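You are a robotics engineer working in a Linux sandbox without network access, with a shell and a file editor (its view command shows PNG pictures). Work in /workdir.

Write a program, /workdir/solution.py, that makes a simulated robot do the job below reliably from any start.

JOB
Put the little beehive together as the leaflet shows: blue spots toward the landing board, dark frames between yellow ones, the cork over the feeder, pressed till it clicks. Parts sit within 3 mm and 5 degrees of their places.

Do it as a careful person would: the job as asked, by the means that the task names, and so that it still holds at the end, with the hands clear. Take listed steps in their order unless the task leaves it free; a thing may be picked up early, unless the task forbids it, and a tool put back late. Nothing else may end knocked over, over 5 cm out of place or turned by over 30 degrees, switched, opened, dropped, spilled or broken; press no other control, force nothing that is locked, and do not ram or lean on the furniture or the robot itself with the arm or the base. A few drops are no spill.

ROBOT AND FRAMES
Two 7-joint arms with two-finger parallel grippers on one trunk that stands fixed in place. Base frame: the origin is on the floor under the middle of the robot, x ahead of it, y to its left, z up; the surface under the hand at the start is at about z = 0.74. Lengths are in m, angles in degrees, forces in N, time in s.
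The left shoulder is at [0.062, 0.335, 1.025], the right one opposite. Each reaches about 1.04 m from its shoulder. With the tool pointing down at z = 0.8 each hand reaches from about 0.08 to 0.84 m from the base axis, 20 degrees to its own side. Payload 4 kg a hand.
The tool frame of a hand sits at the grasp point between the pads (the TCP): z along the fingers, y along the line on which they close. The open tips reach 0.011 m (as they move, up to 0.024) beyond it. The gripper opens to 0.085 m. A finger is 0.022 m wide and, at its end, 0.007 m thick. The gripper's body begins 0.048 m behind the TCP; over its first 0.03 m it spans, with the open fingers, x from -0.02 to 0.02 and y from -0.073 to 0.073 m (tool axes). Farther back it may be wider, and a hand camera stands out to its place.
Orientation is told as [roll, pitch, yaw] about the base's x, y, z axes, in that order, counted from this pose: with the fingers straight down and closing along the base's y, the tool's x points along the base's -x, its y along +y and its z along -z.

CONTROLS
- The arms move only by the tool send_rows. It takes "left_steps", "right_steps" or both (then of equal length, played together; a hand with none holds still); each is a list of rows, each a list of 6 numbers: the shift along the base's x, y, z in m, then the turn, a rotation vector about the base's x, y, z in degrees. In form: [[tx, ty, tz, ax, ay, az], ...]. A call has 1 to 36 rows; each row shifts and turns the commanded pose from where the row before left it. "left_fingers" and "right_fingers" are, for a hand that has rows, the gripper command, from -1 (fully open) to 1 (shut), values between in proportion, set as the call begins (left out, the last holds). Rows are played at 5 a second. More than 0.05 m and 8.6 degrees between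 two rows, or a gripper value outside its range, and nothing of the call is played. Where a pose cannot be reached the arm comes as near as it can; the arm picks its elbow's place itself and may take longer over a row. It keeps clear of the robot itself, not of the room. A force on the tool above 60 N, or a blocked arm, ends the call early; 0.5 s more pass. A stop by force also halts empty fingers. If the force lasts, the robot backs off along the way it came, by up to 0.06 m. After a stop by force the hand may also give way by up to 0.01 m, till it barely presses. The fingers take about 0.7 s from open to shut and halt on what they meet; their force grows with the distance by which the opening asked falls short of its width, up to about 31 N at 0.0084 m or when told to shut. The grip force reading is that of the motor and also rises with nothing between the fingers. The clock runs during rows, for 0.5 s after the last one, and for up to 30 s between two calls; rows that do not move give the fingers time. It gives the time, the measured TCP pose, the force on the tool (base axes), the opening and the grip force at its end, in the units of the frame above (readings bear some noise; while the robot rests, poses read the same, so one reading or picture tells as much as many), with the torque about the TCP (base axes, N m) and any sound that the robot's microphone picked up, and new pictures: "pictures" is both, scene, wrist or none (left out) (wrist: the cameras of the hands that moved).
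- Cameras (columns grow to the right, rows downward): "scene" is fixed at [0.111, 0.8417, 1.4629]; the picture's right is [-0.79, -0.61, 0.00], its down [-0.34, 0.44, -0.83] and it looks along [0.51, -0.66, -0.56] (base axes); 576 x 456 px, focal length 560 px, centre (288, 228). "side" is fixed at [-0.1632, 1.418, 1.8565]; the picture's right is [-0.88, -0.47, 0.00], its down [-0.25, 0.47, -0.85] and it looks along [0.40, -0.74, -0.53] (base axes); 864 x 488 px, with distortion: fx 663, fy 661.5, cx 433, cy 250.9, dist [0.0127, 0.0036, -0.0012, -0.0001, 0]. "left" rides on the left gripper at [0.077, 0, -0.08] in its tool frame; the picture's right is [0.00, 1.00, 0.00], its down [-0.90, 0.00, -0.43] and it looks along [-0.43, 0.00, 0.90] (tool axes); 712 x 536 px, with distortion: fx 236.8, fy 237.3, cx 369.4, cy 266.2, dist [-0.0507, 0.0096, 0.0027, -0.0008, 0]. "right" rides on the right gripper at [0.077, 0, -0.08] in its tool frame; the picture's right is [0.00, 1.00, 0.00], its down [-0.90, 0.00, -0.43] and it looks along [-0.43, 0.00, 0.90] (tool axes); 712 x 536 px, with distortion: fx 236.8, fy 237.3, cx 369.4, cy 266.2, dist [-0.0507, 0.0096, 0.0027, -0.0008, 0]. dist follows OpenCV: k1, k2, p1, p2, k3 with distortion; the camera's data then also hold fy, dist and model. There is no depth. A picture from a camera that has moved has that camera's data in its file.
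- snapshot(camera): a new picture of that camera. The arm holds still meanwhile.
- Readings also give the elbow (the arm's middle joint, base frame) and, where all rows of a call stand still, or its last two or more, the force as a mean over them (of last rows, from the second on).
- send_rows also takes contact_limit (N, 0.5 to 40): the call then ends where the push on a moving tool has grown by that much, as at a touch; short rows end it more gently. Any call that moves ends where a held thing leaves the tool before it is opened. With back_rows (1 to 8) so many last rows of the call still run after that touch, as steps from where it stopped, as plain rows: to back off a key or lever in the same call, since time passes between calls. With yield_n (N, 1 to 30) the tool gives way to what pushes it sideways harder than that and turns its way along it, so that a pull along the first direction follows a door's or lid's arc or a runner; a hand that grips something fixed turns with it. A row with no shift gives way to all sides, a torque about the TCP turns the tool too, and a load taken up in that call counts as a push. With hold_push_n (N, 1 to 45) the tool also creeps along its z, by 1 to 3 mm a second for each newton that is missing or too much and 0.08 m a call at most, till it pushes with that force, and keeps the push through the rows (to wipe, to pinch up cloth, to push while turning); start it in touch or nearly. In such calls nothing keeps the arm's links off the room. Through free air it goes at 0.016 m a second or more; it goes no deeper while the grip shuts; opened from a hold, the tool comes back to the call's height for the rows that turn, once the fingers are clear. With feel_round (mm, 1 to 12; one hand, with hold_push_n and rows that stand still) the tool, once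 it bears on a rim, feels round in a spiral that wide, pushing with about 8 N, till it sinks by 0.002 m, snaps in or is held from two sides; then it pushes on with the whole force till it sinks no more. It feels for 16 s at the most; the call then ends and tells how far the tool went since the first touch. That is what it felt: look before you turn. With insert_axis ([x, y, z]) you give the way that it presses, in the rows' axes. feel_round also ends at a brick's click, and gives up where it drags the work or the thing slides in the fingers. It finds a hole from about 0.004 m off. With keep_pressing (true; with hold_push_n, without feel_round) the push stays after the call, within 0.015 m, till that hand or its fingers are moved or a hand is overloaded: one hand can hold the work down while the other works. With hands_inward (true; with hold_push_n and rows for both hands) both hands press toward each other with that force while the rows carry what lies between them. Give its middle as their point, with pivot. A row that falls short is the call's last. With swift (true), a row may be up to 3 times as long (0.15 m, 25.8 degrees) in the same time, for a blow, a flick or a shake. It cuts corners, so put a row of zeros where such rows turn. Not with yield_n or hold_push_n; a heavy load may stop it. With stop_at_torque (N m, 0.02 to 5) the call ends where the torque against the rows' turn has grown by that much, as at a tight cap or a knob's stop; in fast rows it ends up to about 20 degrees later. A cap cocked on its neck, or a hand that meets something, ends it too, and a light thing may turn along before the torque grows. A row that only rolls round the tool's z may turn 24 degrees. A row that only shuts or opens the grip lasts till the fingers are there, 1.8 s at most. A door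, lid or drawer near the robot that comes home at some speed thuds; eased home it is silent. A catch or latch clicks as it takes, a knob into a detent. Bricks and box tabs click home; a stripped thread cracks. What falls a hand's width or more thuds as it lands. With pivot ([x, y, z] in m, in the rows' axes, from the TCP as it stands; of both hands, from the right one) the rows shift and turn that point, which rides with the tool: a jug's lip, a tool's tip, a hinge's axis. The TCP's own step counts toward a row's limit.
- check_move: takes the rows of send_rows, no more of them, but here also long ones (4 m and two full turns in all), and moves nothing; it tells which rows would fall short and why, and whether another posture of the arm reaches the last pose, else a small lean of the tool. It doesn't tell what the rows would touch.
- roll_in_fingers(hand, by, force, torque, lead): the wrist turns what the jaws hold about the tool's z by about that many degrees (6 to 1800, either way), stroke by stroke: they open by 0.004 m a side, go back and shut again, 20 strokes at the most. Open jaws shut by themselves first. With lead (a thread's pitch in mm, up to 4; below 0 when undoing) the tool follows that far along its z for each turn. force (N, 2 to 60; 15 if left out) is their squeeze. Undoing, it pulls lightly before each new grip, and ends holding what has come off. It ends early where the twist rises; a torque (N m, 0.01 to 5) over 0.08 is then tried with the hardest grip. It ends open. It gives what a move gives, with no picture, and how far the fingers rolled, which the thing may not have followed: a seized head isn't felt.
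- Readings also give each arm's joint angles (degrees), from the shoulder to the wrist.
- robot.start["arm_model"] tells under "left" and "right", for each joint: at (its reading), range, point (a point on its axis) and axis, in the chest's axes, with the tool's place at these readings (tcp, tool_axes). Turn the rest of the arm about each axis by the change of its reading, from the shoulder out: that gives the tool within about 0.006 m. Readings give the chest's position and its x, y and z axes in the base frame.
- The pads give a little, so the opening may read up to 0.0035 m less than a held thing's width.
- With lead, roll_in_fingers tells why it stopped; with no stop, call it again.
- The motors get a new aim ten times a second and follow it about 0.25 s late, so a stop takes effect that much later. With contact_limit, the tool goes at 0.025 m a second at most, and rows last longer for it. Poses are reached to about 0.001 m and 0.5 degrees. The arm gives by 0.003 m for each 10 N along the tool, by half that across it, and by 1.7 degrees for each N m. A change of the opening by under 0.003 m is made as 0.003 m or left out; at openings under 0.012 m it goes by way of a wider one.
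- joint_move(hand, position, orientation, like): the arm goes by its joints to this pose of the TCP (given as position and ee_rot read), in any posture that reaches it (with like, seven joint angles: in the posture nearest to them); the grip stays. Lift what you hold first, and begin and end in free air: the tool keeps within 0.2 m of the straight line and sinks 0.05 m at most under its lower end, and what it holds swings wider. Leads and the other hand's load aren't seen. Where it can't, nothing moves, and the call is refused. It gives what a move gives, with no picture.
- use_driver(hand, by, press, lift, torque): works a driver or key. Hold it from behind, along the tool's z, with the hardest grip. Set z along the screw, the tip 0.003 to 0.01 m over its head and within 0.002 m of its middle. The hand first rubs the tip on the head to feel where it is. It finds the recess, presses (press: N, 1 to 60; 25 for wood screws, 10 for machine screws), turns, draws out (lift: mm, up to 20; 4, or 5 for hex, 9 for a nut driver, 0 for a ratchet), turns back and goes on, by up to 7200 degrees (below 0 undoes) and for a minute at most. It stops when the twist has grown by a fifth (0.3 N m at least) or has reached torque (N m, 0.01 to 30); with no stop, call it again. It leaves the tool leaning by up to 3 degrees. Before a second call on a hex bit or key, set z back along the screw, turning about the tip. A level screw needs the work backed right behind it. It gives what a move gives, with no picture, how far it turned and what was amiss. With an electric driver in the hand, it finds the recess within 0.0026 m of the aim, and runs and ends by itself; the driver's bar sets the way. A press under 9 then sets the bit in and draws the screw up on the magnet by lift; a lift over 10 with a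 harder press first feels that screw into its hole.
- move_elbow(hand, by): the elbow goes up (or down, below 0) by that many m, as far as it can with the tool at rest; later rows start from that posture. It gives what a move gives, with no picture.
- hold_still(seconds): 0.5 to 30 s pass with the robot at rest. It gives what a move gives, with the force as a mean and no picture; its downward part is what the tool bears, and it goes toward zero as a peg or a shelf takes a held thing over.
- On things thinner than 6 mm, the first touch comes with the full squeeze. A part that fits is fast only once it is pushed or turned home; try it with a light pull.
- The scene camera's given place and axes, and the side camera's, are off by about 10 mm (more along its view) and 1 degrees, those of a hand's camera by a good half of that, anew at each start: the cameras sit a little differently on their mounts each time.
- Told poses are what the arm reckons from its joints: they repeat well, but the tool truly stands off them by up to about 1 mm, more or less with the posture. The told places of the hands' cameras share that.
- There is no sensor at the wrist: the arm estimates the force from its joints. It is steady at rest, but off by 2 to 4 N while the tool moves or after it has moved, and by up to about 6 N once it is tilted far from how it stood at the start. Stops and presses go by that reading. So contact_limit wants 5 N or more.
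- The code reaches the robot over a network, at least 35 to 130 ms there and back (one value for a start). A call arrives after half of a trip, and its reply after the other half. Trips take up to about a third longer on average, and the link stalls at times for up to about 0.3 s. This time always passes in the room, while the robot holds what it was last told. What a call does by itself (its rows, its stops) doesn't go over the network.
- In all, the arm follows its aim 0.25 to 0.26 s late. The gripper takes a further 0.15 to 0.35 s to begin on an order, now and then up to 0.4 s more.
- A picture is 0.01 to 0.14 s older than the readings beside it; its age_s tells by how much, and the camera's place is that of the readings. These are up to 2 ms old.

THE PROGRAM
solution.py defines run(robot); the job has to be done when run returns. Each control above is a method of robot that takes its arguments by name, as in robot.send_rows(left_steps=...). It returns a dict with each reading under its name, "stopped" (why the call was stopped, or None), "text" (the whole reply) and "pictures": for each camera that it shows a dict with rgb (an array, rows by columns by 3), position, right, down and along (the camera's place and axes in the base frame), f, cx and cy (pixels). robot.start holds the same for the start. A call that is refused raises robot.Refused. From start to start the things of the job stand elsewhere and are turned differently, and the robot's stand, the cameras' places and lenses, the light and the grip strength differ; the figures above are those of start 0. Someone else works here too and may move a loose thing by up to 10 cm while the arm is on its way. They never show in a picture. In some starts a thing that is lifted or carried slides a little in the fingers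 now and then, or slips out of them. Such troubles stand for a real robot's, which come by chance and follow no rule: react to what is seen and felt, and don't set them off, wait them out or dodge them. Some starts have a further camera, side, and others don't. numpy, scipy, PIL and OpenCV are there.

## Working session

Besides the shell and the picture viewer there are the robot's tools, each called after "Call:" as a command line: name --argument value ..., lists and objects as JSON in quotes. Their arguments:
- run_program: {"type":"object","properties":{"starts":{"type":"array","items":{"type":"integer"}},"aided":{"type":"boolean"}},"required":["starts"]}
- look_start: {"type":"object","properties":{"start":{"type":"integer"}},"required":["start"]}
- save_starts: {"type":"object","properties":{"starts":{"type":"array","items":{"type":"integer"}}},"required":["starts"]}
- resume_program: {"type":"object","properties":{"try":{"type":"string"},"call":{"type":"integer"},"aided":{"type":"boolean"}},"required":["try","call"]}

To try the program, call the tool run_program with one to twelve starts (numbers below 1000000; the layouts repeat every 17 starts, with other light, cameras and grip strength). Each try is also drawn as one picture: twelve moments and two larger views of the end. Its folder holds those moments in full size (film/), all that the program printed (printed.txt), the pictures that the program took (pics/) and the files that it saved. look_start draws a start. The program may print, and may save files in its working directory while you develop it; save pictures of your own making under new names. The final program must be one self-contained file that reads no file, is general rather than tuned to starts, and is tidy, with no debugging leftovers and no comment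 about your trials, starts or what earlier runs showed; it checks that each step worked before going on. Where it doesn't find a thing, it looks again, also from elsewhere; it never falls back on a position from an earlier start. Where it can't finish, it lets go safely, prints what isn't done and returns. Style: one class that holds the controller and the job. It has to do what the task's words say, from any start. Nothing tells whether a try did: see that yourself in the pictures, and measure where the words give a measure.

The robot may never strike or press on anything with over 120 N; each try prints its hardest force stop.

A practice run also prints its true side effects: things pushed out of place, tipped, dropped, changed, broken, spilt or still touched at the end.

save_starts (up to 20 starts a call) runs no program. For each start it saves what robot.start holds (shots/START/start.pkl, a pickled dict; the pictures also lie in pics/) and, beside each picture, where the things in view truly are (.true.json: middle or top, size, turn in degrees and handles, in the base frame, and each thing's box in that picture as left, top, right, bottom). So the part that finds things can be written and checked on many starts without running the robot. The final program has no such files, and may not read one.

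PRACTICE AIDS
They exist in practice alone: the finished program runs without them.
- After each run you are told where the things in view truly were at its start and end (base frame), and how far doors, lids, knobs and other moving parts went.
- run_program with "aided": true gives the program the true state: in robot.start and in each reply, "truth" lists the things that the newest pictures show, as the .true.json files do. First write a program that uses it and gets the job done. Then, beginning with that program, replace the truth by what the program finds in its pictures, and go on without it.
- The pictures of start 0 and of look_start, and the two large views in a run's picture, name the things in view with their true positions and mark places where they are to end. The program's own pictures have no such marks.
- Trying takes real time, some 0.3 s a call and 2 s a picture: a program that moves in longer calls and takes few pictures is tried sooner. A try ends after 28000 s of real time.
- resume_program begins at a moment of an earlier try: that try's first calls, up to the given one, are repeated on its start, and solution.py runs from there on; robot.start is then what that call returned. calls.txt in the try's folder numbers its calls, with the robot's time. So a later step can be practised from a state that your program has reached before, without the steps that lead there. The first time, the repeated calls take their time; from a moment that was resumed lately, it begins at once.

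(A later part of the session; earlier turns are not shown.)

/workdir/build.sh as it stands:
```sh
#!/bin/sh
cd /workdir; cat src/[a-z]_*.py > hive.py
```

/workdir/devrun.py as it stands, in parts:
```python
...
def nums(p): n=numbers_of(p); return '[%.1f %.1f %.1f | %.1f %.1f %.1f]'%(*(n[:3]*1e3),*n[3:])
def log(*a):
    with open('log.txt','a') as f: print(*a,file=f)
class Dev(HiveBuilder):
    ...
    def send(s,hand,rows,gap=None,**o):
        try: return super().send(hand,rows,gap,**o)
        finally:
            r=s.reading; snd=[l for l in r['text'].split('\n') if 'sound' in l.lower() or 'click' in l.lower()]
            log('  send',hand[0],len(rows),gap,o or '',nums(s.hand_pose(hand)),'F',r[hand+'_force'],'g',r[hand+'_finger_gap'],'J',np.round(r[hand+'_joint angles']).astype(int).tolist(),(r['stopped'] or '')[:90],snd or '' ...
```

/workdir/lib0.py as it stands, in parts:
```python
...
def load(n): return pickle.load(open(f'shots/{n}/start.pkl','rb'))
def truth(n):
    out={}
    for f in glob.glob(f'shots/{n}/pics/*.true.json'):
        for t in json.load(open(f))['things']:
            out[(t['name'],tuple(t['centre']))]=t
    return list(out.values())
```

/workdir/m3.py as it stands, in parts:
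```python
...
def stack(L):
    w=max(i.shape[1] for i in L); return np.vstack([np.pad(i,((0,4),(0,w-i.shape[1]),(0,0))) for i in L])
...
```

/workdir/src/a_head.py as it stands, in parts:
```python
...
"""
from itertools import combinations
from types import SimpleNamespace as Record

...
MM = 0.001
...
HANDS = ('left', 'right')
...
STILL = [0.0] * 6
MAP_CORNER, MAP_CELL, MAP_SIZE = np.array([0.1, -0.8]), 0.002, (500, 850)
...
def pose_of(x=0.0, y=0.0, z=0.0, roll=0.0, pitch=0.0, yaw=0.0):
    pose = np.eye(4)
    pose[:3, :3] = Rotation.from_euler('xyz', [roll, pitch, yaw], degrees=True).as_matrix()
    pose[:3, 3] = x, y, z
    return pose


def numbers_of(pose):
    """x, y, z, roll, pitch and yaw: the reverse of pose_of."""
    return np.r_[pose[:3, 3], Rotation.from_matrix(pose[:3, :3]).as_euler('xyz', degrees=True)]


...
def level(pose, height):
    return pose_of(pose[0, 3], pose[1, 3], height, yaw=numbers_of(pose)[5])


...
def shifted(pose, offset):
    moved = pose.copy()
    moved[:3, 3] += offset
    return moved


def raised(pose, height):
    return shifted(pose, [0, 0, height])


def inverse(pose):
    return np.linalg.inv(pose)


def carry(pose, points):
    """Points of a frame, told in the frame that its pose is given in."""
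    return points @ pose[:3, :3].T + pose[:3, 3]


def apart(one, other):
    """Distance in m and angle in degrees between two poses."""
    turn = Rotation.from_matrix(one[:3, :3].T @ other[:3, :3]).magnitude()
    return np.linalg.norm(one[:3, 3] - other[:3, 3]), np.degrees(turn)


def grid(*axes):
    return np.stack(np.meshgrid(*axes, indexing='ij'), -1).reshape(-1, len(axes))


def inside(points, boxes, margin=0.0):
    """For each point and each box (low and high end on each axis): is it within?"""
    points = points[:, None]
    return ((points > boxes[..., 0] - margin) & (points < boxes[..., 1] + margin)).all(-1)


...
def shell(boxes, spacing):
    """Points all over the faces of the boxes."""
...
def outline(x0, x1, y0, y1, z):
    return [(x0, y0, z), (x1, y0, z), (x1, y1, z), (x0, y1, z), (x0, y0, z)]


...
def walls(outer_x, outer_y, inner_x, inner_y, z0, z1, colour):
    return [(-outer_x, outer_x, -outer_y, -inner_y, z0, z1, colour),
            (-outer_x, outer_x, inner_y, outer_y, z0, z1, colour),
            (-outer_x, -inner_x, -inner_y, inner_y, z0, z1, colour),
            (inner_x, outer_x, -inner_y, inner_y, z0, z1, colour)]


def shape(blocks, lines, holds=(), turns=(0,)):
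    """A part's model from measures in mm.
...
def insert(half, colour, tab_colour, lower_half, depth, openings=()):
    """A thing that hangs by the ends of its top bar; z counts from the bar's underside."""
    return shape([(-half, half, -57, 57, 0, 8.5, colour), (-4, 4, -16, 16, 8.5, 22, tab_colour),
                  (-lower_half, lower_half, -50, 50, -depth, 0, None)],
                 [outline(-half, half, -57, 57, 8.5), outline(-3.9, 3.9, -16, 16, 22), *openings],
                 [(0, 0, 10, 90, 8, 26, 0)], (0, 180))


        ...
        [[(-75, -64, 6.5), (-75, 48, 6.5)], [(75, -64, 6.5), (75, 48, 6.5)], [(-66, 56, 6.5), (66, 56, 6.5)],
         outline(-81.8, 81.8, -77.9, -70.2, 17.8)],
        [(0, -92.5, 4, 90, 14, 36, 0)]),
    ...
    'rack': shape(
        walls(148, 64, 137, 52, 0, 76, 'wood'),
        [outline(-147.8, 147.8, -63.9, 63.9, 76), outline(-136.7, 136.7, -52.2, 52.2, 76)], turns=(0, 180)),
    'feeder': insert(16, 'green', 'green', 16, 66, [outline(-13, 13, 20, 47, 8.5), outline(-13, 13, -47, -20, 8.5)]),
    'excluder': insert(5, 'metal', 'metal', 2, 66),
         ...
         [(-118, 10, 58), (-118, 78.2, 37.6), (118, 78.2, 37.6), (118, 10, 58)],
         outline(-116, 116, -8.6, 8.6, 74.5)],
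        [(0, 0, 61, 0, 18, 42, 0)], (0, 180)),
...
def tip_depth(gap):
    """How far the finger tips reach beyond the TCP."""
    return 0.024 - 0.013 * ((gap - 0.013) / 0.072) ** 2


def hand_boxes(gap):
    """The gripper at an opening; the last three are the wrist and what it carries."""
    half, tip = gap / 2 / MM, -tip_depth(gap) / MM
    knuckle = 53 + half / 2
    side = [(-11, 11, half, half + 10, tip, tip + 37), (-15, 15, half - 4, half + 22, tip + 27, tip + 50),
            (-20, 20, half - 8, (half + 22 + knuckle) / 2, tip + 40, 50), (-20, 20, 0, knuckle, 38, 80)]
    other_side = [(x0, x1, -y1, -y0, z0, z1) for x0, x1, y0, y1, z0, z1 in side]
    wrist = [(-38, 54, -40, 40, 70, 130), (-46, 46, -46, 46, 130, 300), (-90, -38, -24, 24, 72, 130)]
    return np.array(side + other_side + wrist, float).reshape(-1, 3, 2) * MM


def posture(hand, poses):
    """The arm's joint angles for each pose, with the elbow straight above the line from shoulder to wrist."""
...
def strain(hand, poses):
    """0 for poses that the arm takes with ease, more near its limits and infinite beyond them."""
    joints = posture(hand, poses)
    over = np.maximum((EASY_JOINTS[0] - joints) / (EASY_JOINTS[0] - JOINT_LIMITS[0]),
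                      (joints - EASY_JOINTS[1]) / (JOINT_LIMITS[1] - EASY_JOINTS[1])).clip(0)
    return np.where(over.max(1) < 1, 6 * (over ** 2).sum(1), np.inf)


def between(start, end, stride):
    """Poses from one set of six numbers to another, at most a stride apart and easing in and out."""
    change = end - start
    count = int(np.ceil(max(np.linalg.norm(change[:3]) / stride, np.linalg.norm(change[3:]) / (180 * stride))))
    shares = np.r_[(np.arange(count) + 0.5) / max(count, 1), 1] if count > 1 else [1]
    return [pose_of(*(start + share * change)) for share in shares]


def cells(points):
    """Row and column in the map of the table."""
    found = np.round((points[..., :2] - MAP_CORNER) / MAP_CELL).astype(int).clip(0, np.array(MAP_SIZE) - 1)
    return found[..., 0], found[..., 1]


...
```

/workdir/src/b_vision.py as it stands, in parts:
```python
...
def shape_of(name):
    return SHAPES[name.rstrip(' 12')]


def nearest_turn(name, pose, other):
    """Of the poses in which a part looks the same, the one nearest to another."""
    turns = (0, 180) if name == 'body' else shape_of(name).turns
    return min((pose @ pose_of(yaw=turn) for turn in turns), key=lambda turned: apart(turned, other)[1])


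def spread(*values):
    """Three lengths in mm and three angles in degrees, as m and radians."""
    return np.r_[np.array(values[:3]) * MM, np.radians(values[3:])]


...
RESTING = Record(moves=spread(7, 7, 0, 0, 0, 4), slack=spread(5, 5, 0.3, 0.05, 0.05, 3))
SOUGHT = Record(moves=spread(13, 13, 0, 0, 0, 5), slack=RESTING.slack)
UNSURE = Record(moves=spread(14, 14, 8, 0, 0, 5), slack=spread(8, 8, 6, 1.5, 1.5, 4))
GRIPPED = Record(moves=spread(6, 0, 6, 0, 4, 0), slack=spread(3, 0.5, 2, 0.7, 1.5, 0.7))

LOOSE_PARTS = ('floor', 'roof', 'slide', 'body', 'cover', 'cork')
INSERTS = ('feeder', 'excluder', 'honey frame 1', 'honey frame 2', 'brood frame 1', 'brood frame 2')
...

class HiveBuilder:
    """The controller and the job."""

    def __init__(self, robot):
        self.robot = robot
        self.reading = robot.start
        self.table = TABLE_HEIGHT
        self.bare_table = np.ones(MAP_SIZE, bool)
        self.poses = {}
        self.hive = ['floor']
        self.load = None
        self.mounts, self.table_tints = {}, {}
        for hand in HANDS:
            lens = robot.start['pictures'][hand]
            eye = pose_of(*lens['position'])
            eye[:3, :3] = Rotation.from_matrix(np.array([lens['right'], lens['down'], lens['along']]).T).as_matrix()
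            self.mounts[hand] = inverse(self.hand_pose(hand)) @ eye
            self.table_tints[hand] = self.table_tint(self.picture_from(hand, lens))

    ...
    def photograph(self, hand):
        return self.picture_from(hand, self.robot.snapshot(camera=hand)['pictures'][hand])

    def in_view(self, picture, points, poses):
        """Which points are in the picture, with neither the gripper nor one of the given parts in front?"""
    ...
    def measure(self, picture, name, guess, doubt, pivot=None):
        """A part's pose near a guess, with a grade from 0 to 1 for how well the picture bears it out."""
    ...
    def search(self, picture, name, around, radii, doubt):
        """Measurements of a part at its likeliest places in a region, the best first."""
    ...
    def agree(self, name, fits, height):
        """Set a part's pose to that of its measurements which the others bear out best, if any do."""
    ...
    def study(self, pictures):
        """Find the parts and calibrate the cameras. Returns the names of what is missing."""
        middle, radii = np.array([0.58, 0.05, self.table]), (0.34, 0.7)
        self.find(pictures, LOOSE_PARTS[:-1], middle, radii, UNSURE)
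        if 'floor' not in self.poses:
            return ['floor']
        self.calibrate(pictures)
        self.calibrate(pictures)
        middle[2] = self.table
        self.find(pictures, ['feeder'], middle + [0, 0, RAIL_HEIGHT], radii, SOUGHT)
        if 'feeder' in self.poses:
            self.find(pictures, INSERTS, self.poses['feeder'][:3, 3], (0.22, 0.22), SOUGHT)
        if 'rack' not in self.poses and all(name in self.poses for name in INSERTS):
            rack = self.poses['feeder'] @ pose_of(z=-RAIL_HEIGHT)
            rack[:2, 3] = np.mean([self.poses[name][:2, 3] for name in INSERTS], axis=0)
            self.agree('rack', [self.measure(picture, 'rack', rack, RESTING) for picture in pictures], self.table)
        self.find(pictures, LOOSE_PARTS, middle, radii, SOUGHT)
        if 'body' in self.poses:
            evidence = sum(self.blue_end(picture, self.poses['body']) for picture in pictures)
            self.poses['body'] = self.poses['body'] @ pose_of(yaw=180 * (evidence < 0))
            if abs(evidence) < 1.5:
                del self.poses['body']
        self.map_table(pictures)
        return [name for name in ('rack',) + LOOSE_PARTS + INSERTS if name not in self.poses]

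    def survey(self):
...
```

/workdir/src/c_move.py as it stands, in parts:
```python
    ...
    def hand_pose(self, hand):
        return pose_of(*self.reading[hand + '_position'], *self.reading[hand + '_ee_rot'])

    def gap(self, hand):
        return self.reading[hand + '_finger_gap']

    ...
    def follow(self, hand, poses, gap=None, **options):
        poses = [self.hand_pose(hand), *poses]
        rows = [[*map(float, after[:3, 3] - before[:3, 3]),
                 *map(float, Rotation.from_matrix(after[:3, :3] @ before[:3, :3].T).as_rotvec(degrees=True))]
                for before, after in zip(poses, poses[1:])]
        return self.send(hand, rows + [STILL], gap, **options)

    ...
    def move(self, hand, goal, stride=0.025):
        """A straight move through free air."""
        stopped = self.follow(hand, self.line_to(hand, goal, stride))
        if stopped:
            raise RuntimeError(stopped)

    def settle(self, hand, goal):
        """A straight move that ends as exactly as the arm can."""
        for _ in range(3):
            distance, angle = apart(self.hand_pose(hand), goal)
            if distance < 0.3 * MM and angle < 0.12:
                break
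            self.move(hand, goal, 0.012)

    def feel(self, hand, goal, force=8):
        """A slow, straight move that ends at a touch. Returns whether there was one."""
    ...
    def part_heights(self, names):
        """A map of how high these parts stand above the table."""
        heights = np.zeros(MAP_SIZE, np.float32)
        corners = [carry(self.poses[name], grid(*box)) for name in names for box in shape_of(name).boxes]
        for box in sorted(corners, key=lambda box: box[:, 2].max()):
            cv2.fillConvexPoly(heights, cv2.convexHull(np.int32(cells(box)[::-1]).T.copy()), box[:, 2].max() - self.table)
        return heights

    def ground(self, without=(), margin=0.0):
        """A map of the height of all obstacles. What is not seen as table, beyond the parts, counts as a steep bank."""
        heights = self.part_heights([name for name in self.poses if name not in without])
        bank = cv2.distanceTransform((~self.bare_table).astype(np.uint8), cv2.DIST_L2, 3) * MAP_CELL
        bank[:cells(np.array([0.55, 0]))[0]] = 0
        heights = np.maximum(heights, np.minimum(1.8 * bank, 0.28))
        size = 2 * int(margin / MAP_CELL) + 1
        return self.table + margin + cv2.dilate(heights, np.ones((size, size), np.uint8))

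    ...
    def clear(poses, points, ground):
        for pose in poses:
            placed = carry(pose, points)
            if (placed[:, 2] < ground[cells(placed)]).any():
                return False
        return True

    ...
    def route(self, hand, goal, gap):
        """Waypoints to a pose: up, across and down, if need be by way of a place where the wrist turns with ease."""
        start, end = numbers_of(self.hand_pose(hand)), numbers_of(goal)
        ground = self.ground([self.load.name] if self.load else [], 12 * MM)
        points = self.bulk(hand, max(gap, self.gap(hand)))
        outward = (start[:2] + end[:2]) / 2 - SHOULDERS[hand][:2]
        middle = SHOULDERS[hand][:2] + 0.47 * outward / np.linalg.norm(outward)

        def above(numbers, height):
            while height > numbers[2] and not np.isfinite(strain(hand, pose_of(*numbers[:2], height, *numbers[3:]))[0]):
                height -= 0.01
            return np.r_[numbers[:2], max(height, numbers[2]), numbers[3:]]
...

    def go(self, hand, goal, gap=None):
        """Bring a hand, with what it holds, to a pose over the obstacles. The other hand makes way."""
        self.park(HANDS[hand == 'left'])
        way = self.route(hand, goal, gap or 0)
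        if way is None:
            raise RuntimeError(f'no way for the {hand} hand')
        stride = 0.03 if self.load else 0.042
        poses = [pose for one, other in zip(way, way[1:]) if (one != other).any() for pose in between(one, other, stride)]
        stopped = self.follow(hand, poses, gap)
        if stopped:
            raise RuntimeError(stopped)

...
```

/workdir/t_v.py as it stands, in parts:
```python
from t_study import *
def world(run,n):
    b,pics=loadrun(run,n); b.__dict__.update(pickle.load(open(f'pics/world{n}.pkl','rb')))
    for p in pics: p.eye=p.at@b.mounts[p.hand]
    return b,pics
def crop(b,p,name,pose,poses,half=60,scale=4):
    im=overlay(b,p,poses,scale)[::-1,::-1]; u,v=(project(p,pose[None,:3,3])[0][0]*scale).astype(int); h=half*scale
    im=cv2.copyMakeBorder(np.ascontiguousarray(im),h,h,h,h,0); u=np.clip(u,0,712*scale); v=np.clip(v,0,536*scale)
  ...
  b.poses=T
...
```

```bash
cd /workdir; python - <<'EOF'
s=open('src/a_head.py').read()
s=s.replace("[outline(-13, 13, 20, 47, 8.5), outline(-13, 13, -47, -20, 8.5)]","[outline(-13, 13, 18, 46, 8.5), outline(-13, 13, -46, -18, 8.5)]")
s=s.replace("walls(148, 64, 137, 52, 0, 76, 'wood')","walls(148, 64, 136, 52, 0, 76, 'wood')").replace("outline(-136.7, 136.7, -52.2, 52.2, 76)","outline(-136.1, 136.1, -52.2, 52.2, 76)")
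s=s.replace("outline(-116, 116, -8.6, 8.6, 74.5)","outline(-115.4, 115.4, -7.6, 7.6, 75)")
s=s.replace("outline(-81.8, 81.8, -77.9, -70.2, 17.8)],","outline(-81.8, 81.8, -77.9, -70.2, 17.8), outline(-6.5, 6.5, -103.5, -78.5, 23.5)],")
s=s.replace("from itertools import combinations\n","from functools import cache\nfrom itertools import product\n")
s=s.replace("""    side = [(-11, 11, half, half + 10, tip, tip + 37), (-15, 15, half - 4, half + 22, tip + 27, tip + 50),
            (-20, 20, half - 8, (half + 22 + knuckle) / 2, tip + 40, 50), (-20, 20, 0, knuckle, 38, 80)]""",
"""    side = [(-11, 11, half, half + 7.5, tip, tip + 14), (-11, 11, half, half + 10, tip + 14, tip + 37),
            (-15, 15, half - 4, half + 22, tip + 27, tip + 50),
            (-20, 20, half - 8, (half + 22 + knuckle) / 2, tip + 40, 50), (-20, 20, 0, knuckle, 38, 80)]""")
s=s.replace("[(0, 0, 10, 90, 8, 26, 0)], (0, 180))","[(0, 0, 10, 90, 8, 26, 0), (0, 0, 10, 90, 8, 16, 2)], (0, 180))")
open('src/a_head.py','w').write(s)

s=open('src/b_vision.py').read()
s=s.replace("""        self.mounts, self.table_tints = {}, {}
""","""        self.rack_places = []
        self.mounts, self.table_tints = {}, {}
""")
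s=s.replace("""            self.agree('rack',""","""            self.rack_places = [self.poses[name] for name in INSERTS]
            self.agree('rack',""")
open('src/b_vision.py','w').write(s)

s=open('src/c_move.py').read()
s=s.replace("return self.table + margin + cv2.dilate(","return self.table + cv2.dilate(")
s=s.replace("ground = self.ground([self.load.name] if self.load else [], 12 * MM)","ground = self.ground([self.load.name] if self.load else [], BERTH) + BERTH")
a=s.index("    def go(self")
s=s[:a]+'''    def travel(self, hand, goal, gap=None):
        """Bring a hand, with what it holds, to a pose over the obstacles."""
        way = self.route(hand, goal, gap or 0)
        if way is None:
            raise RuntimeError(f'no way for the {hand} hand')
        stride = 0.025 if self.load else 0.042
        poses = [pose for one, other in zip(way, way[1:]) if (one != other).any() for pose in between(one, other, stride)]
        stopped = self.follow(hand, poses, gap)
        if stopped:
            raise RuntimeError(stopped)

    def go(self, hand, goal, gap=None):
        """Travel, after the other hand has made way."""
        self.park(HANDS[hand == 'left'])
        self.travel(hand, goal, gap)

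    def park(self, hand, afresh=False):
        """Put a hand out of the way at its own side; afresh, with the arm's posture set anew."""
        side = 1 if hand == 'left' else -1
        home = pose_of(0.36, side * 0.56, 1.1, yaw=180 + side * 37)
        if afresh:
            numbers = numbers_of(home).tolist()
            self.reading = self.robot.joint_move(hand=hand, position=numbers[:3], orientation=numbers[3:],
                                                 like=posture(hand, home)[0].tolist())
        elif apart(self.hand_pose(hand), home)[0] > 0.02:
            self.travel(hand, home)
'''
open('src/c_move.py','w').write(s)

s=open('src/b_vision.py').read()
a=s.index("\n\nclass HiveBuilder")
s=s[:a]+'''
# The leaflet: each part, what it goes on or into, its place there, and from where it comes in (mm).
STEPS = [Record(name=name, base=base, place=pose_of(*np.array(place) * MM), entry=np.array(entry) * MM)
         for name, base, place, entry in (
             ('slide', 'floor', (0, 0, 5), (0, -134, 2.5)),
             ('body', 'floor', (0, 0, 27), (0, 0, 14)),
             ('feeder', 'body', (72, 0, 76), (0, 0, 102)),
             ('excluder', 'body', (44.5, 0, 76), (0, 0, 102)),
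             ('honey frame 1', 'body', (-74, 0, 76), (0, 0, 104)),
             ('honey frame 2', 'body', (22, 0, 76), (0, 0, 104)),
             ('brood frame 1', 'body', (-42, 0, 76), (0, 0, 104)),
             ('brood frame 2', 'body', (-10, 0, 76), (0, 0, 104)),
             ('cover', 'body', (0, 0, 97), (0, 0, 14)),
             ('cork', 'cover', (72, 0, 4), (0, 0, 20)),
             ('roof', 'cover', (0, 0, -4), (0, 0, 44)))]
BERTH = 12 * MM
HOVER = 35 * MM
PLAY = 7 * MM


@cache
def grips_of(name):
    """The ways to hold a part, each with the hand's pose and its bulk in the part's frame."""
    model, grips = shape_of(name), []
    for (x, y, tip, yaw, width, opening, cost), flip, lean in product(model.holds, (0, 180), LEANS):
        at = pose_of(x * MM, y * MM, (tip + 11 * abs(np.sin(np.radians(lean)))) * MM, 0, lean, yaw + flip)
        at = at @ pose_of(z=tip_depth(width * MM))
        wide, narrow = (carry(at, shell(hand_boxes(gap), 9 * MM)) for gap in (opening * MM, width * MM + PLAY))
        if not inside(narrow, model.boxes, 0.5 * MM).any():
            grips.append(Record(at=at, width=width * MM, opening=opening * MM, wide=wide, narrow=narrow,
                                cost=cost + (lean / 22) ** 2))
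    return grips
'''+s[a:]
s=s.replace("BERTH = 12 * MM\n","LEANS = (0, -14, 14, -27, 27, -40, 40)\nBERTH = 12 * MM\n")
s=s.replace("GRIPPED = Record(","SEATED = Record(moves=spread(6, 6, 5, 0, 0, 3), slack=spread(5, 5, 4, 1.5, 1.5, 3))\nGRIPPED = Record(")
open('src/b_vision.py','w').write(s)
EOF
cat > src/d_look.py <<'EOF'

    # Keeping track

    def relocate(self, name, pose):
        """Note a part's new pose. The parts of the hive move as one."""
        change = pose @ inverse(self.poses[name])
        for other in self.hive if name in self.hive else [name]:
            self.poses[other] = change @ self.poses[other]

    def sight(self, picture, name):
        """A resting part's measurement: where it was, or else where it may have been pushed to."""
        pose = self.poses[name]
        fit = self.measure(picture, name, pose, RESTING)
        if fit.grade < 0.7 and fit.seen > 0.3:
            for other in self.search(picture, name, pose[:3, 3], (0.12, 0.12), SOUGHT)[:1]:
                if other.grade > max(0.72, fit.grade + 0.2):
                    fit = other
        fit.pose = nearest_turn(name, level(fit.pose, pose[2, 3]), pose)
        return fit

    def look(self, hand, name):
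        """Take a picture; measure the held thing and the named part in it, and note what else has moved."""
        picture = self.photograph(hand)
        if self.load:
            fit = self.measure(picture, self.load.name, self.poses[self.load.name], GRIPPED, picture.at)
            self.load.measured = fit.grade > 0.55
            if self.load.measured:
                self.poses[self.load.name], self.load.grip = fit.pose, inverse(picture.at) @ fit.pose
        for other in LOOSE_PARTS:
            if other != name and other not in self.hive and not (self.load and self.load.name == other):
                fit = self.sight(picture, other)
                if fit.grade > 0.8 and fit.seen > 0.5 and apart(fit.pose, self.poses[other])[0] > 8 * MM:
                    self.relocate(other, fit.pose)
        fit = self.sight(picture, name)
        fit.good = fit.grade > 0.65 and fit.seen > 0.35
        if fit.good:
            self.relocate(name, fit.pose)
        return fit

    def vantages(self, hand, name, near, gap):
        """Poses of a hand, turned like the given one, from which a part is seen well: the best, then others."""
        model = shape_of(name)
        points, lengthwise = carry(self.poses[name], model.edges), abs(model.tangents[:, 0]) > 0.7
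        held = [self.load.name] if self.load else []
        ground, bulk = self.ground(held, BERTH) + BERTH, self.bulk(hand, gap)
        poses = [shifted(near, offset) for offset in grid(*[np.linspace(-0.18, 0.18, 9)] * 2, (0, 0.04, 0.08, 0.13))]
        rated = []
        for at, effort in zip(poses, strain(hand, poses)):
            if np.isfinite(effort) and self.clear([at], bulk, ground):
                view = Record(at=at, eye=at @ self.mounts[hand], gap=gap, lens=self.robot.start['pictures'][hand])
                seen = self.in_view(view, points, {**self.poses, **{other: at @ self.load.grip for other in held}})
                share = seen.mean() + min(seen[lengthwise].mean(), seen[~lengthwise].mean())
                distance = np.linalg.norm(points - view.eye[:3, 3], axis=1).mean()
                rated.append((distance / 0.12 + apart(at, near)[0] / 0.15 + 0.2 * effort - 2.5 * share, at))
        chosen = []
        for _, at in sorted(rated, key=lambda entry: entry[0]):
            if all(apart(at, other)[0] > 0.07 for other in chosen):
                chosen.append(at)
        return chosen[:3]

    def observe(self, hand, name, near, gap=None):
        """Measure a part from near a pose of the hand, from several places if need be."""
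        for at in self.vantages(hand, name, near, gap or self.gap(hand)):
            self.go(hand, at, gap)
            if self.look(hand, name).good:
                return
        raise RuntimeError(f'the {name} is not where it was')
EOF
cat > src/e_handle.py <<'EOF'

    # Choosing how to handle a part

    def passage(self, name, pose, entry=(0, 0, 0)):
        """A part's poses from a place out into the free air."""
        entry = shifted(pose, pose[:3, :3] @ entry)
        points = carry(entry, shape_of(name).shell)
        rise = (self.ground([name], BERTH)[cells(points)] - points[:, 2]).max() + BERTH
        return np.array([pose, entry, raised(entry, max(rise, 0) + 2 * MM)])

    def strains(self, name, passages):
        """For each passage, hand and grip: the worst strain on the arm."""
        poses = passages[:, :, None] @ np.array([grip.at for grip in grips_of(name)])
        return np.stack([strain(hand, poses).reshape(poses.shape[:3]).max(1) for hand in HANDS], 1)

    def costs(self, name, passage, taking):
        """For each hand and grip: the cost of taking or leaving a part by a passage; infinite if it can't be done."""
        tight, roomy = self.ground([name]), self.ground([name], 6 * MM)
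        room = []
        for grip in grips_of(name):
            bulk = grip.wide if taking else grip.narrow
            room.append(0 if self.clear(passage, bulk, roomy) else 2 if self.clear(passage, bulk, tight) else np.inf)
        return self.strains(name, passage[None])[0] + room

    def plan(self, name, start, end):
        """The cheapest hand and grip for taking a part from one passage to another."""
        turns = np.array([pose_of(yaw=turn) for turn in shape_of(name).turns])
        costs = np.array([self.costs(name, end @ turn, False) for turn in turns])
        costs = costs + self.costs(name, start, True) + [grip.cost for grip in grips_of(name)]
        for turn, turn_costs in zip(turns, costs):
            turn_costs += apart(start[0], end[0] @ turn)[1] / 200
        _, hand, grip = np.unravel_index(costs.argmin(), costs.shape)
        return Record(cost=costs.min(), hand=HANDS[hand], grip=grips_of(name)[grip])

    def free_places(self, name, reserved):
        """Poses at which a part can be put down for a while."""
        others = [other for other in self.poses if other != name]
        if name in INSERTS:
            taken = [self.poses[other] for other in others if other in INSERTS]
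            return [place for place in self.rack_places if all(apart(place, pose)[0] > 0.035 for pose in taken)]
        free = self.bare_table & (self.part_heights(others) == 0) & ~reserved
        room = cv2.distanceTransform(free.astype(np.uint8), cv2.DIST_L2, 3) * MAP_CELL
        places = []
        for yaw in range(0, 360 // len(shape_of(name).turns), 15):
            footprint = carry(pose_of(yaw=yaw), self.footprint(name))[:, :2]
            middles = grid(np.arange(0.3, 0.8, 0.02), np.arange(-0.6, 0.75, 0.02))
            margins = room[cells(middles[:, None] + footprint)].min(1)
            places += [pose_of(x, y, self.table, yaw=yaw) for x, y in middles[margins > (0.04 if name == 'cork' else 0.012)]]
        return places

    @staticmethod
    def footprint(name):
        flat = shape_of(name).boxes * [[1], [1], [0]]
        return np.concatenate([grid(*(np.linspace(low, high, int((high - low) / 0.02) + 2) for low, high in box[:2]), [0])
                               for box in flat])

    def stopover(self, name, end, reserved):
        """The best free place for a part on its way to a passage, with the cost of both moves."""
        start = self.passage(name, self.poses[name])
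        places = self.free_places(name, reserved)
        if not places:
            return Record(cost=np.inf)
        grips = [grip.cost for grip in grips_of(name)]
        there = self.strains(name, np.array([[place, raised(place, 0.08)] for place in places])) + grips
        ends = np.min([self.strains(name, (end @ pose_of(yaw=turn))[None]) for turn in shape_of(name).turns], axis=0)
        ways = np.array([apart(place, start[0])[0] / 0.2 for place in places])
        rough = (there + self.strains(name, start[None])).min((1, 2)) + (there + ends).min((1, 2)) + ways
        options = []
        for k in np.argsort(rough)[:6]:
            passage = self.passage(name, places[k])
            cost = self.plan(name, start, passage).cost + self.plan(name, passage, end).cost + ways[k]
            options.append(Record(cost=cost, place=places[k]))
        return min(options, key=lambda option: option.cost)

    # Taking and leaving

    def take(self, name, end):
        """Pick a part up with a grip that also serves at the end of its way."""
        for _ in range(3):
            expected = self.poses[name]
            plan = self.plan(name, self.passage(name, expected), end)
            if np.isinf(plan.cost):
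                raise RuntimeError(f'no grip for the {name}')
            hand, grip = plan.hand, plan.grip
            self.observe(hand, name, raised(expected @ grip.at, HOVER), grip.opening)
            hover = raised(self.poses[name] @ grip.at, HOVER)
            if apart(expected, self.poses[name])[0] < 0.012 and apart(self.hand_pose(hand), hover)[0] > 0.012:
                self.go(hand, hover)
                self.look(hand, name)
            if apart(expected, self.poses[name])[0] < 0.012:
                break
        else:
            raise RuntimeError(f'the {name} does not stay put')
        goal = self.poses[name] @ grip.at
        self.settle(hand, raised(goal, HOVER - 0.01))
        self.feel(hand, goal)
        if apart(self.hand_pose(hand), goal)[0] > 3 * MM:
            self.move(hand, raised(goal, HOVER))
            raise RuntimeError(f'the fingers met something at the {name}')
        self.send(hand, [STILL] * 3, 0)
        if abs(self.gap(hand) - grip.width) > 3.5 * MM:
            self.send(hand, [STILL] * 3, grip.opening)
            self.move(hand, raised(goal, HOVER))
            raise RuntimeError(f'the fingers missed the {name}')
        if name in self.hive:
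            self.hive.remove(name)
        self.load = Record(name=name, hand=hand, grip=inverse(grip.at), width=self.gap(hand), measured=False)
        self.move(hand, self.passage(name, self.poses[name])[2] @ grip.at, 0.012)

    def holding_at(self, pose):
        """The hand's pose that puts the held part at a pose."""
        return pose @ inverse(self.load.grip)

    def easiest(self, passage):
        """Of the turns that leave the held part looking the same, the best for a passage."""
        def cost(turn):
            poses = self.holding_at(passage @ turn)
            if not self.clear(poses, shell(hand_boxes(self.load.width + PLAY), 9 * MM), self.ground([self.load.name])):
                return np.inf
            return strain(self.load.hand, poses).max() + apart(self.hand_pose(self.load.hand), poses[0])[1] / 200

        return min((pose_of(yaw=turn) for turn in shape_of(self.load.name).turns), key=cost)

    def lower(self, place):
        """Lower the held part until it rests. Returns how far above a place that is."""
        self.feel(self.load.hand, self.holding_at(raised(place, -3 * MM)))
        return self.poses[self.load.name][2, 3] - place[2, 3]

    def release(self):
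        load, self.load = self.load, None
        self.send(load.hand, [STILL] * 3, load.width + PLAY)
        self.move(load.hand, raised(self.hand_pose(load.hand), HOVER), 0.012)

    def put_down(self, place):
        """Leave the held part at a free place."""
        name, hand = self.load.name, self.load.hand
        place = place @ self.easiest(self.passage(name, place))
        self.go(hand, self.holding_at(self.passage(name, place)[2]))
        self.look(hand, 'rack')
        above = self.holding_at(self.passage(name, place)[2])
        self.settle(hand, above)
        if self.lower(place) > 4 * MM:
            self.move(hand, above, 0.012)
            raise RuntimeError(f'the place for the {name} is not free')
        self.release()
        self.poses[name] = place

    def set_aside(self, name, place):
        if not self.load:
            self.take(name, self.passage(name, place))
        self.put_down(place)
EOF
cat > src/g_job.py <<'EOF'

    # The job

    def way_in(self, step):
        return self.passage(step.name, self.poses[step.base] @ step.place, step.entry)

    def fetch(self, step):
        """Take a step's part, by way of a stopover where no one grip does for the whole way."""
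        name, end = step.name, self.way_in(step)
        direct = self.plan(name, self.passage(name, self.poses[name]), end).cost
        if direct > 7:
            stopover = self.stopover(name, end, np.zeros(MAP_SIZE, bool))
            if stopover.cost + 4 < direct:
                self.set_aside(name, stopover.place)
        self.take(name, end)

    def line_up(self, step):
        """Bring the held part to where it goes in. Returns its place."""
        hand, turn = self.load.hand, self.easiest(self.way_in(step))
        self.observe(hand, step.base, self.holding_at(self.way_in(step)[2] @ turn))
        self.go(hand, self.holding_at(self.way_in(step)[2] @ turn))
        self.look(hand, step.base)
        if not self.load.measured:
            raise RuntimeError(f'the {step.name} is not seen in the fingers')
        place, entry, _ = self.way_in(step) @ turn
        self.settle(hand, self.holding_at(entry))
        return place

    def push_in(self, step, place):
        """Push the held slide into its slot."""
        hand, entry = self.load.hand, self.hand_pose(self.load.hand)
        self.feel(hand, self.holding_at(place @ pose_of(0, 2 * MM, 1.5 * MM)), 12)
        if apart(self.poses[step.name], place)[0] > 6 * MM:
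            self.move(hand, entry, 0.008)
            raise RuntimeError(f'the {step.name} does not go in')

    def seat(self, step, place):
        """Lower the held part onto its place."""
        hand, entry = self.load.hand, self.hand_pose(self.load.hand)
        high = self.lower(place)
        if high > 2.5 * MM and step.name not in ('cork', 'roof'):
            self.move(hand, entry, 0.008)
            raise RuntimeError(f'the {step.name} does not sink home')

    def check(self, hand, step, place):
        """Measure a part that was just left, against what it was put on."""
        name = step.name
        self.poses[name] = place
        for at in self.vantages(hand, name, self.hand_pose(hand), self.gap(hand)):
            self.go(hand, at)
            picture = self.photograph(hand)
            base = self.measure(picture, step.base, self.poses[step.base], RESTING)
            fit = self.measure(picture, name, place, SEATED)
            if fit.grade > 0.6:
                self.poses[name] = level(fit.pose, place[2, 3])
                if base.grade > 0.7 and base.seen > 0.35:
                    self.relocate(step.base, level(base.pose, self.poses[step.base][2, 3]))
                goal = nearest_turn(name, self.poses[step.base] @ step.place, fit.pose)
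                self.note(name, fit, goal, base)
                self.hive.append(name)
                return
        raise RuntimeError(f'the {name} is not in its place')

    def note(self, *a):
        pass

    def install(self, step):
        if not self.load:
            self.fetch(step)
        hand, place = self.load.hand, self.line_up(step)
        if step.name == 'slide':
            self.push_in(step, place)
        else:
            self.seat(step, place)
        self.release()
        self.check(hand, step, place)

    def assemble(self):
        self.survey()
        for step in STEPS:
            self.install(step)
        for hand in HANDS:
            self.park(hand)
EOF
cat >> devrun.py <<'EOF'
    def terr(s,name,pose):
        if not s.truth: return ''
        c=[t for k,t in s.truth.items() if k.rstrip(' 12')==name.rstrip(' 12')]
        if not c: return ''
        t=nearest_turn(name,min(c,key=lambda t:apart(t,pose)[0]),pose)
        return 'err '+nums(inverse(t)@pose)
    def look(s,hand,name):
        old=dict(s.poses); f=super().look(hand,name)
        log('  look',name,'g %.2f s %.2f'%(f.grade,f.seen),'chg',nums(inverse(old[name])@f.pose),s.terr(name,f.pose))
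        if s.load: n=s.load.name; log('  held',n,s.load.measured,'chg',nums(inverse(old[n])@s.poses[n]),s.terr(n,s.poses[n]))
        for k in old:
            if k!=name and apart(old[k],s.poses[k])[0]>.006: log('  MOVED',k,nums(old[k]),nums(s.poses[k]),s.terr(k,s.poses[k]))
        return f
    def note(s,name,fit,goal,base): log('  CHECK',name,'g %.2f s %.2f'%(fit.grade,fit.seen),nums(inverse(goal)@fit.pose),'base g %.2f s %.2f'%(base.grade,base.seen),s.terr(name,fit.pose))
    def install(s,step): log('=== INSTALL',step.name); super().install(step)
    def take(s,name,end):
        p=s.plan(name,s.passage(name,s.poses[name]),end); log('== take',name,p.hand,'cost %.1f'%p.cost,nums(p.grip.at)); super().take(name,end)
    def lower(s,place): h=super().lower(place); log('  LOWER high %.1f'%(h*1e3)); return h
    def study(s,pics):
        m=super().study(pics); log('missing',m,'table',s.table)
        pickle.dump({k:getattr(s,k) for k in('poses','mounts','table','bare_table','rack_places')},open('world.pkl','wb')); return m
EOF
cat > solution.py <<'EOF'
import sys; sys.path.insert(0,'/workdir')
from devrun import *
def run(robot):
    pickle.dump(robot.start,open('start.pkl','wb'))
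    try: Dev(robot).assemble()
    except Exception: log(traceback.format_exc())
EOF
./build.sh; cat > t_plan.py <<'EOF'
from t_v import *
b,pics=world('011',22); b.rack_places=[b.poses[k] for k in INSERTS]
for st in STEPS:
    t=time.time(); e=b.way_in(st); p=b.plan(st.name,b.passage(st.name,b.poses[st.name]),e)
    print(st.name,len(grips_of(st.name)),p.hand,'%.1f'%p.cost,nums(p.grip.at),'%.2fs'%(time.time()-t),end=' ')
    t=time.time(); v=b.vantages(p.hand,st.name,raised(b.poses[st.name]@p.grip.at,HOVER),p.grip.opening); print([np.round((x-raised(b.poses[st.name]@p.grip.at,HOVER))[:3,3]*1e3) for x in v],'%.2fs'%(time.time()-t),end=' ')
    t=time.time(); so=b.stopover(st.name,e,np.zeros(MAP_SIZE,bool)); print('%.1f %.2fs'%(so.cost,time.time()-t))
    b.poses[st.name]=e[0]; b.hive.append(st.name)
EOF
python t_plan.py
```

```text
slide 8 right 0.0 [0.0 -92.5 28.0 | 0.0 0.0 -90.0] 0.08s [array([ 0.,  0., 40.]), array([ 0., 90., 40.]), array([ 45., -45.,  80.])] 0.77s 0.1 0.69s
body 28 left 0.3 [0.0 61.0 112.9 | 0.0 0.0 0.0] 0.14s [array([-45., -45.,  80.]), array([-135.,    0.,   80.]), array([ 45., -90.,  80.])] 1.25s 1.2 0.92s
feeder 28 left 2.0 [0.0 0.0 33.9 | 0.0 0.0 90.0] 0.15s [array([-45.,   0.,   0.]), array([-90.,  45.,  40.]), array([-45., -90.,   0.])] 0.66s 2.0 0.15s
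excluder 28 right 0.0 [0.0 0.0 33.9 | 0.0 0.0 90.0] 0.14s [array([0., 0., 0.]), array([-90.,   0.,  40.]), array([ 0.,  0., 80.])] 0.71s 0.1 0.27s
honey frame 1 28 left 3.3 [-0.0 -5.8 35.9 | 0.0 -14.0 90.0] 0.14s [array([0., 0., 0.]), array([-45., -45.,  40.]), array([-45.,  45.,  40.])] 0.57s 3.3 0.42s
honey frame 2 28 right 2.2 [0.0 0.0 33.9 | 0.0 0.0 90.0] 0.16s [array([-45.,   0.,   0.]), array([-90.,  45.,  40.]), array([-45.,   0.,  80.])] 0.84s 2.4 0.58s
brood frame 1 28 left 0.0 [0.0 0.0 33.9 | 0.0 0.0 90.0] 0.16s [array([-45.,   0.,   0.]), array([-90.,  45.,  40.]), array([-90., -45.,  40.])] 0.46s 0.0 0.71s
brood frame 2 28 right 2.5 [0.0 0.0 33.9 | 0.0 0.0 90.0] 0.15s [array([-45.,   0.,   0.]), array([-45.,   0.,  80.]), array([-90.,  45.,  40.])] 0.84s 0.7 0.85s
cover 28 right 0.0 [0.0 0.0 40.0 | 0.0 0.0 0.0] 0.13s [array([-45., -45.,  40.]), array([ 45., -45.,  80.]), array([0., 0., 0.])] 0.68s 0.1 1.59s
cork 84 right 0.0 [0.0 0.0 35.8 | 0.0 0.0 180.0] 0.78s [array([0., 0., 0.]), array([-90.,   0.,   0.]), array([-45., -90.,   0.])] 0.50s 0.1 7.14s
roof 14 left 0.1 [0.0 0.0 84.9 | 0.0 0.0 0.0] 0.10s [array([45., 45., 80.]), array([ 0.,  0., 40.]), array([-45.,  45.,  80.])] 1.07s 0.2 1.33s
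```

Call:
run_program --starts '[22]' --aided true

```text
start 22: the program ran to its end; ended at 146 s after 58 calls; force stops 0; side effects: none; picture: runs/012_start22/film.png
truly, at the start (base frame, m): hive floor middle [0.578, 0.083, 0.756], turned -94.0 degrees; floor slide middle [0.383, 0.06, 0.752], turned -85.0 degrees; hive body middle [0.384, 0.36, 0.791], turned -116.0 degrees; honey frame middle [0.37, -0.117, 0.793], turned -90.0 degrees; brood frame middle [0.37, -0.202, 0.793], turned -90.0 degrees; brood frame middle [0.37, -0.327, 0.793], turned -90.0 degrees; honey frame middle [0.37, -0.285, 0.793], turned -90.0 degrees; queen excluder middle [0.37, -0.243, 0.794], turned -90.0 degrees; hive feeder middle [0.37, -0.159, 0.794], turned -90.0 degrees; inner cover middle [0.622, -0.181, 0.755], turned -94.0 degrees; hive roof middle [0.608, 0.384, 0.778], turned 80.0 degrees; feed cork middle [0.626, -0.39, 0.752], turned -121.0 degrees; leaflet middle [0.837, 0.4, 0.873], turned -84.0 degrees
truly, at the end (base frame, m): hive floor middle [0.581, 0.084, 0.756], turned -95.0 degrees; floor slide middle [0.555, 0.068, 0.757], turned -95.0 degrees; hive body middle [0.392, 0.304, 0.791], turned -115.0 degrees; honey frame middle [0.37, -0.117, 0.793], turned -90.0 degrees; brood frame middle [0.37, -0.202, 0.793], turned -90.0 degrees; brood frame middle [0.37, -0.327, 0.793], turned -90.0 degrees; honey frame middle [0.37, -0.285, 0.793], turned -90.0 degrees; queen excluder middle [0.37, -0.243, 0.794], turned -90.0 degrees; hive feeder middle [0.37, -0.159, 0.794], turned -90.0 degrees; inner cover middle [0.622, -0.181, 0.755], turned -94.0 degrees; hive roof middle [0.608, 0.384, 0.778], turned 80.0 degrees; feed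 cork middle [0.626, -0.39, 0.752], turned -121.0 degrees; leaflet middle [0.837, 0.4, 0.873], turned -84.0 degrees
```

```bash
cd /workdir; grep -v "  send" runs/012_start22/log.txt | cut -c1-170 | tail -n +11 | head -120
```

```text
missing [] table 0.7397712827920367
=== INSTALL slide
== take slide right cost 0.0 [0.0 -92.5 28.0 | 0.0 0.0 -90.0]
PIC 11 right [315.3 54.6 842.1 | 0.0 -0.2 -175.0] t 90.5
  look slide g 0.96 s 1.00 chg [1.0 0.5 0.0 | 0.0 0.0 0.1] err [0.8 1.0 -0.2 | 0.0 0.0 0.4]
PIC 12 right [314.0 51.7 803.4 | 0.1 -0.1 -174.5] t 91.6
  look slide g 0.96 s 0.82 chg [-0.0 -0.3 0.0 | 0.0 0.0 0.1] err [0.8 0.7 -0.2 | 0.0 0.0 0.4]
PIC 13 right [530.8 -53.9 848.8 | -0.4 0.3 175.5] t 105.2
  look floor g 0.92 s 0.55 chg [0.2 -0.1 0.0 | 0.0 0.0 -0.2] err [-0.1 -0.5 -0.2 | 0.0 0.0 -0.6]
  held slide True chg [0.4 0.1 0.7 | 0.0 0.1 -0.0] err [0.3 0.7 1.0 | 0.3 0.5 0.5]
PIC 14 right [349.8 83.1 807.1 | 0.1 -0.2 175.5] t 109.5
  look floor g 0.00 s 0.00 chg [-0.0 0.0 0.0 | 0.0 0.0 -0.0] err [-0.1 -0.5 -0.2 | 0.0 0.0 -0.6]
  held slide True chg [0.1 -0.1 -0.0 | 0.0 0.1 -0.0] err [0.6 0.4 0.5 | -0.1 0.1 0.4]
PIC 15 right [442.3 73.0 810.2 | 0.5 -0.3 175.4] t 124.9
  CHECK slide g 0.89 s 0.31 [-0.3 -0.3 1.0 | 0.5 0.1 0.0] base g 0.99 s 0.46 err [1.0 0.7 0.8 | 0.5 0.1 0.4]
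=== INSTALL body
== take body left cost 0.3 [0.0 61.0 112.9 | 0.0 0.0 0.0]
PIC 16 left [394.1 288.9 967.6 | 0.0 -0.3 -115.9] t 133.5
  look body g 0.95 s 1.00 chg [0.6 0.3 0.0 | 0.0 0.0 -0.0] err [0.0 0.2 -0.2 | 0.0 0.0 0.3]
PIC 17 left [439.3 334.4 887.3 | 0.2 0.0 -115.9] t 135.3
  look body g 0.99 s 0.71 chg [-0.3 -0.3 0.0 | 0.0 0.0 0.0] err [-0.3 -0.1 -0.2 | 0.0 0.0 0.3]
Traceback (most recent call last):
  File "solution.py", line 5, in run
    try: Dev(robot).assemble()
         ~~~~~~~~~~~~~~~~~~~^^
  File "/workdir/hive.py", line 1148, in assemble
    self.install(step)
    ~~~~~~~~~~~~^^^^^^
  File "/workdir/devrun.py", line 38, in install
    def install(s,step): log('=== INSTALL',step.name); super().install(step)
                                                       ~~~~~~~~~~~~~~~^^^^^^
  File "/workdir/hive.py", line 1137, in install
    hand, place = self.load.hand, self.line_up(step)
                                  ~~~~~~~~~~~~^^^^^^
  File "/workdir/hive.py", line 1087, in line_up
    self.observe(hand, step.base, self.holding_at(self.way_in(step)[2] @ turn))
    ~~~~~~~~~~~~^^^^^^^^^^^^^^^^^^^^^^^^^^^^^^^^^^^^^^^^^^^^^^^^^^^^^^^^^^^^^^^
  File "/workdir/hive.py", line 913, in observe
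    self.go(hand, at, gap)
    ~~~~~~~^^^^^^^^^^^^^^^
  File "/workdir/hive.py", line 838, in go
    self.travel(hand, goal, gap)
    ~~~~~~~~~~~^^^^^^^^^^^^^^^^^
  File "/workdir/hive.py", line 831, in travel
    stopped = self.follow(hand, poses, gap)
  File "/workdir/hive.py", line 725, in follow
    return self.send(hand, rows + [STILL], gap, **options)
           ~~~~~~~~~^^^^^^^^^^^^^^^^^^^^^^^^^^^^^^^^^^^^^^
  File "/workdir/devrun.py", line 20, in send
    try: return super().send(hand,rows,gap,**o)
                ~~~~~~~~~~~~^^^^^^^^^^^^^^^^^^^
  File "/workdir/hive.py", line 717, in send
    raise RuntimeError(f'the {name} left the fingers')
RuntimeError: the body left the fingers
```

```bash
cd /workdir; grep -A100 "PIC 12" runs/012_start22/log.txt | grep -B100 Traceback | grep -v "look\|held" | cut -c1-250; tail -5 runs/012_start22/calls.txt | cut -c1-300
```

```text
PIC 12 right [314.0 51.7 803.4 | 0.1 -0.1 -174.5] t 91.6
  send r 2 None  [315.6 53.0 792.2 | 0.1 -0.1 -174.5] F [-1.0, 0.4, 0.3] g 0.0364 J [35, 45, -32, 102, 33, 44, -79]  
  send r 2 None  [314.8 52.8 793.1 | -0.1 0.4 -175.0] F [-2.1, -0.4, 0.7] g 0.0364 J [36, 44, -32, 102, 33, 43, -80]  
  send r 2 None  [315.1 52.7 793.1 | 0.1 -0.1 -174.5] F [-1.7, -1.0, -0.4] g 0.0364 J [35, 44, -32, 102, 33, 44, -79]  
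  send r 10 None {'contact_limit': 8} [315.0 53.0 767.4 | 0.1 -0.1 -174.5] F [-0.6, -0.1, 1.8] g 0.0364 J [37, 47, -30, 102, 34, 40, -81]  
  send r 3 0  [315.1 53.0 767.5 | 0.0 -0.1 -174.5] F [-0.7, -0.3, 2.0] g 0.014 J [37, 47, -30, 102, 34, 40, -81]  
  send r 4 None  [315.3 52.8 782.4 | 0.1 -0.2 -174.5] F [-0.8, 0.8, -0.1] g 0.014 J [36, 45, -31, 102, 33, 42, -80]  
  send r 18 None  [530.8 -53.9 848.8 | -0.4 0.3 175.5] F [-1.2, 1.2, -0.1] g 0.014 J [12, 47, -34, 81, 28, 60, -56]  
PIC 13 right [530.8 -53.9 848.8 | -0.4 0.3 175.5] t 105.2
  send r 17 None  [349.8 83.1 807.1 | 0.1 -0.2 175.5] F [-0.9, 2.4, 0.9] g 0.014 J [36, 47, -31, 92, 29, 50, -83]  
PIC 14 right [349.8 83.1 807.1 | 0.1 -0.2 175.5] t 109.5
  send r 5 None  [351.4 83.8 774.8 | 0.5 -0.1 175.5] F [0.4, 1.1, 0.3] g 0.014 J [38, 50, -29, 92, 31, 47, -84]  
  send r 2 None  [350.5 82.8 774.9 | -0.2 0.0 175.4] F [0.1, 1.2, 0.5] g 0.014 J [37, 49, -29, 93, 31, 46, -84]  
  send r 2 None  [349.9 84.3 774.5 | 0.3 0.2 175.4] F [0.0, 1.1, 0.4] g 0.014 J [38, 50, -29, 93, 31, 46, -85]  
  send r 32 None {'contact_limit': 12} [487.4 73.2 774.5 | 0.5 -0.4 175.4] F [-2.2, 0.4, -0.6] g 0.014 J [29, 58, -30, 72, 30, 58, -68]  
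  send r 3 0.021  [487.4 73.2 774.6 | 0.5 -0.4 175.4] F [-1.5, 0.4, -0.4] g 0.0213 J [29, 58, -30, 72, 30, 58, -68]  
  send r 5 None  [487.3 73.0 810.0 | 0.5 -0.4 175.4] F [-1.3, 0.2, -0.6] g 0.0213 J [28, 55, -31, 71, 28, 62, -66]  
  send r 4 None  [442.3 73.0 810.2 | 0.5 -0.3 175.4] F [1.0, -0.4, 0.4] g 0.0213 J [30, 52, -32, 79, 29, 58, -72]  
PIC 15 right [442.3 73.0 810.2 | 0.5 -0.3 175.4] t 124.9
  CHECK slide g 0.89 s 0.31 [-0.3 -0.3 1.0 | 0.5 0.1 0.0] base g 0.99 s 0.46 err [1.0 0.7 0.8 | 0.5 0.1 0.4]
=== INSTALL body
== take body left cost 0.3 [0.0 61.0 112.9 | 0.0 0.0 0.0]
  send r 19 None  [360.4 -560.0 1098.8 | -0.3 0.1 143.0] F [-1.7, 0.8, 1.6] g 0.0213 J [-52, 10, -18, 86, 3, 84, -2]  
  send l 10 0.03  [394.1 288.9 967.6 | 0.0 -0.3 -115.9] F [-0.4, 2.7, 0.9] g 0.0305 J [-23, 12, -35, 111, 8, 59, -80]  
PIC 16 left [394.1 288.9 967.6 | 0.0 -0.3 -115.9] t 133.5
  send l 5 None  [439.3 334.4 887.3 | 0.2 0.0 -115.9] F [-1.5, 0.0, 0.7] g 0.0305 J [-22, 24, -29, 112, 16, 47, -79]  
PIC 17 left [439.3 334.4 887.3 | 0.2 0.0 -115.9] t 135.3
  send l 2 None  [438.5 333.1 877.8 | -0.2 0.1 -115.5] F [-0.9, 2.1, 0.8] g 0.0305 J [-21, 26, -28, 113, 16, 46, -80]  
  send l 2 None  [439.4 334.7 878.0 | -0.1 0.1 -115.5] F [-0.8, 1.2, 0.7] g 0.0305 J [-22, 26, -28, 113, 16, 46, -80]  
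  send l 2 None  [438.9 333.5 877.0 | 0.3 -0.2 -116.0] F [-0.9, 1.9, 1.0] g 0.0305 J [-22, 26, -28, 113, 16, 45, -80]  
  send l 10 None {'contact_limit': 8} [439.2 333.5 852.5 | -0.1 0.1 -115.5] F [-1.0, 0.0, 1.4] g 0.0305 J [-20, 28, -26, 114, 18, 41, -82]  
  send l 3 0  [439.3 333.5 852.7 | -0.1 0.1 -115.5] F [-1.7, 0.2, 5.8] g 0.0059 J [-20, 28, -26, 115, 18, 41, -82]  
  send l 4 None  [438.7 334.0 866.9 | 0.2 0.1 -115.5] F [-0.9, 0.1, -3.4] g 0.0059 J [-22, 27, -28, 114, 18, 44, -82]  
Traceback (most recent call last):
54 138.4 s send_rows
55 141.0 s send_rows
56 142.5 s send_rows
57 143.9 s send_rows
58 146.0 s send_rows
```

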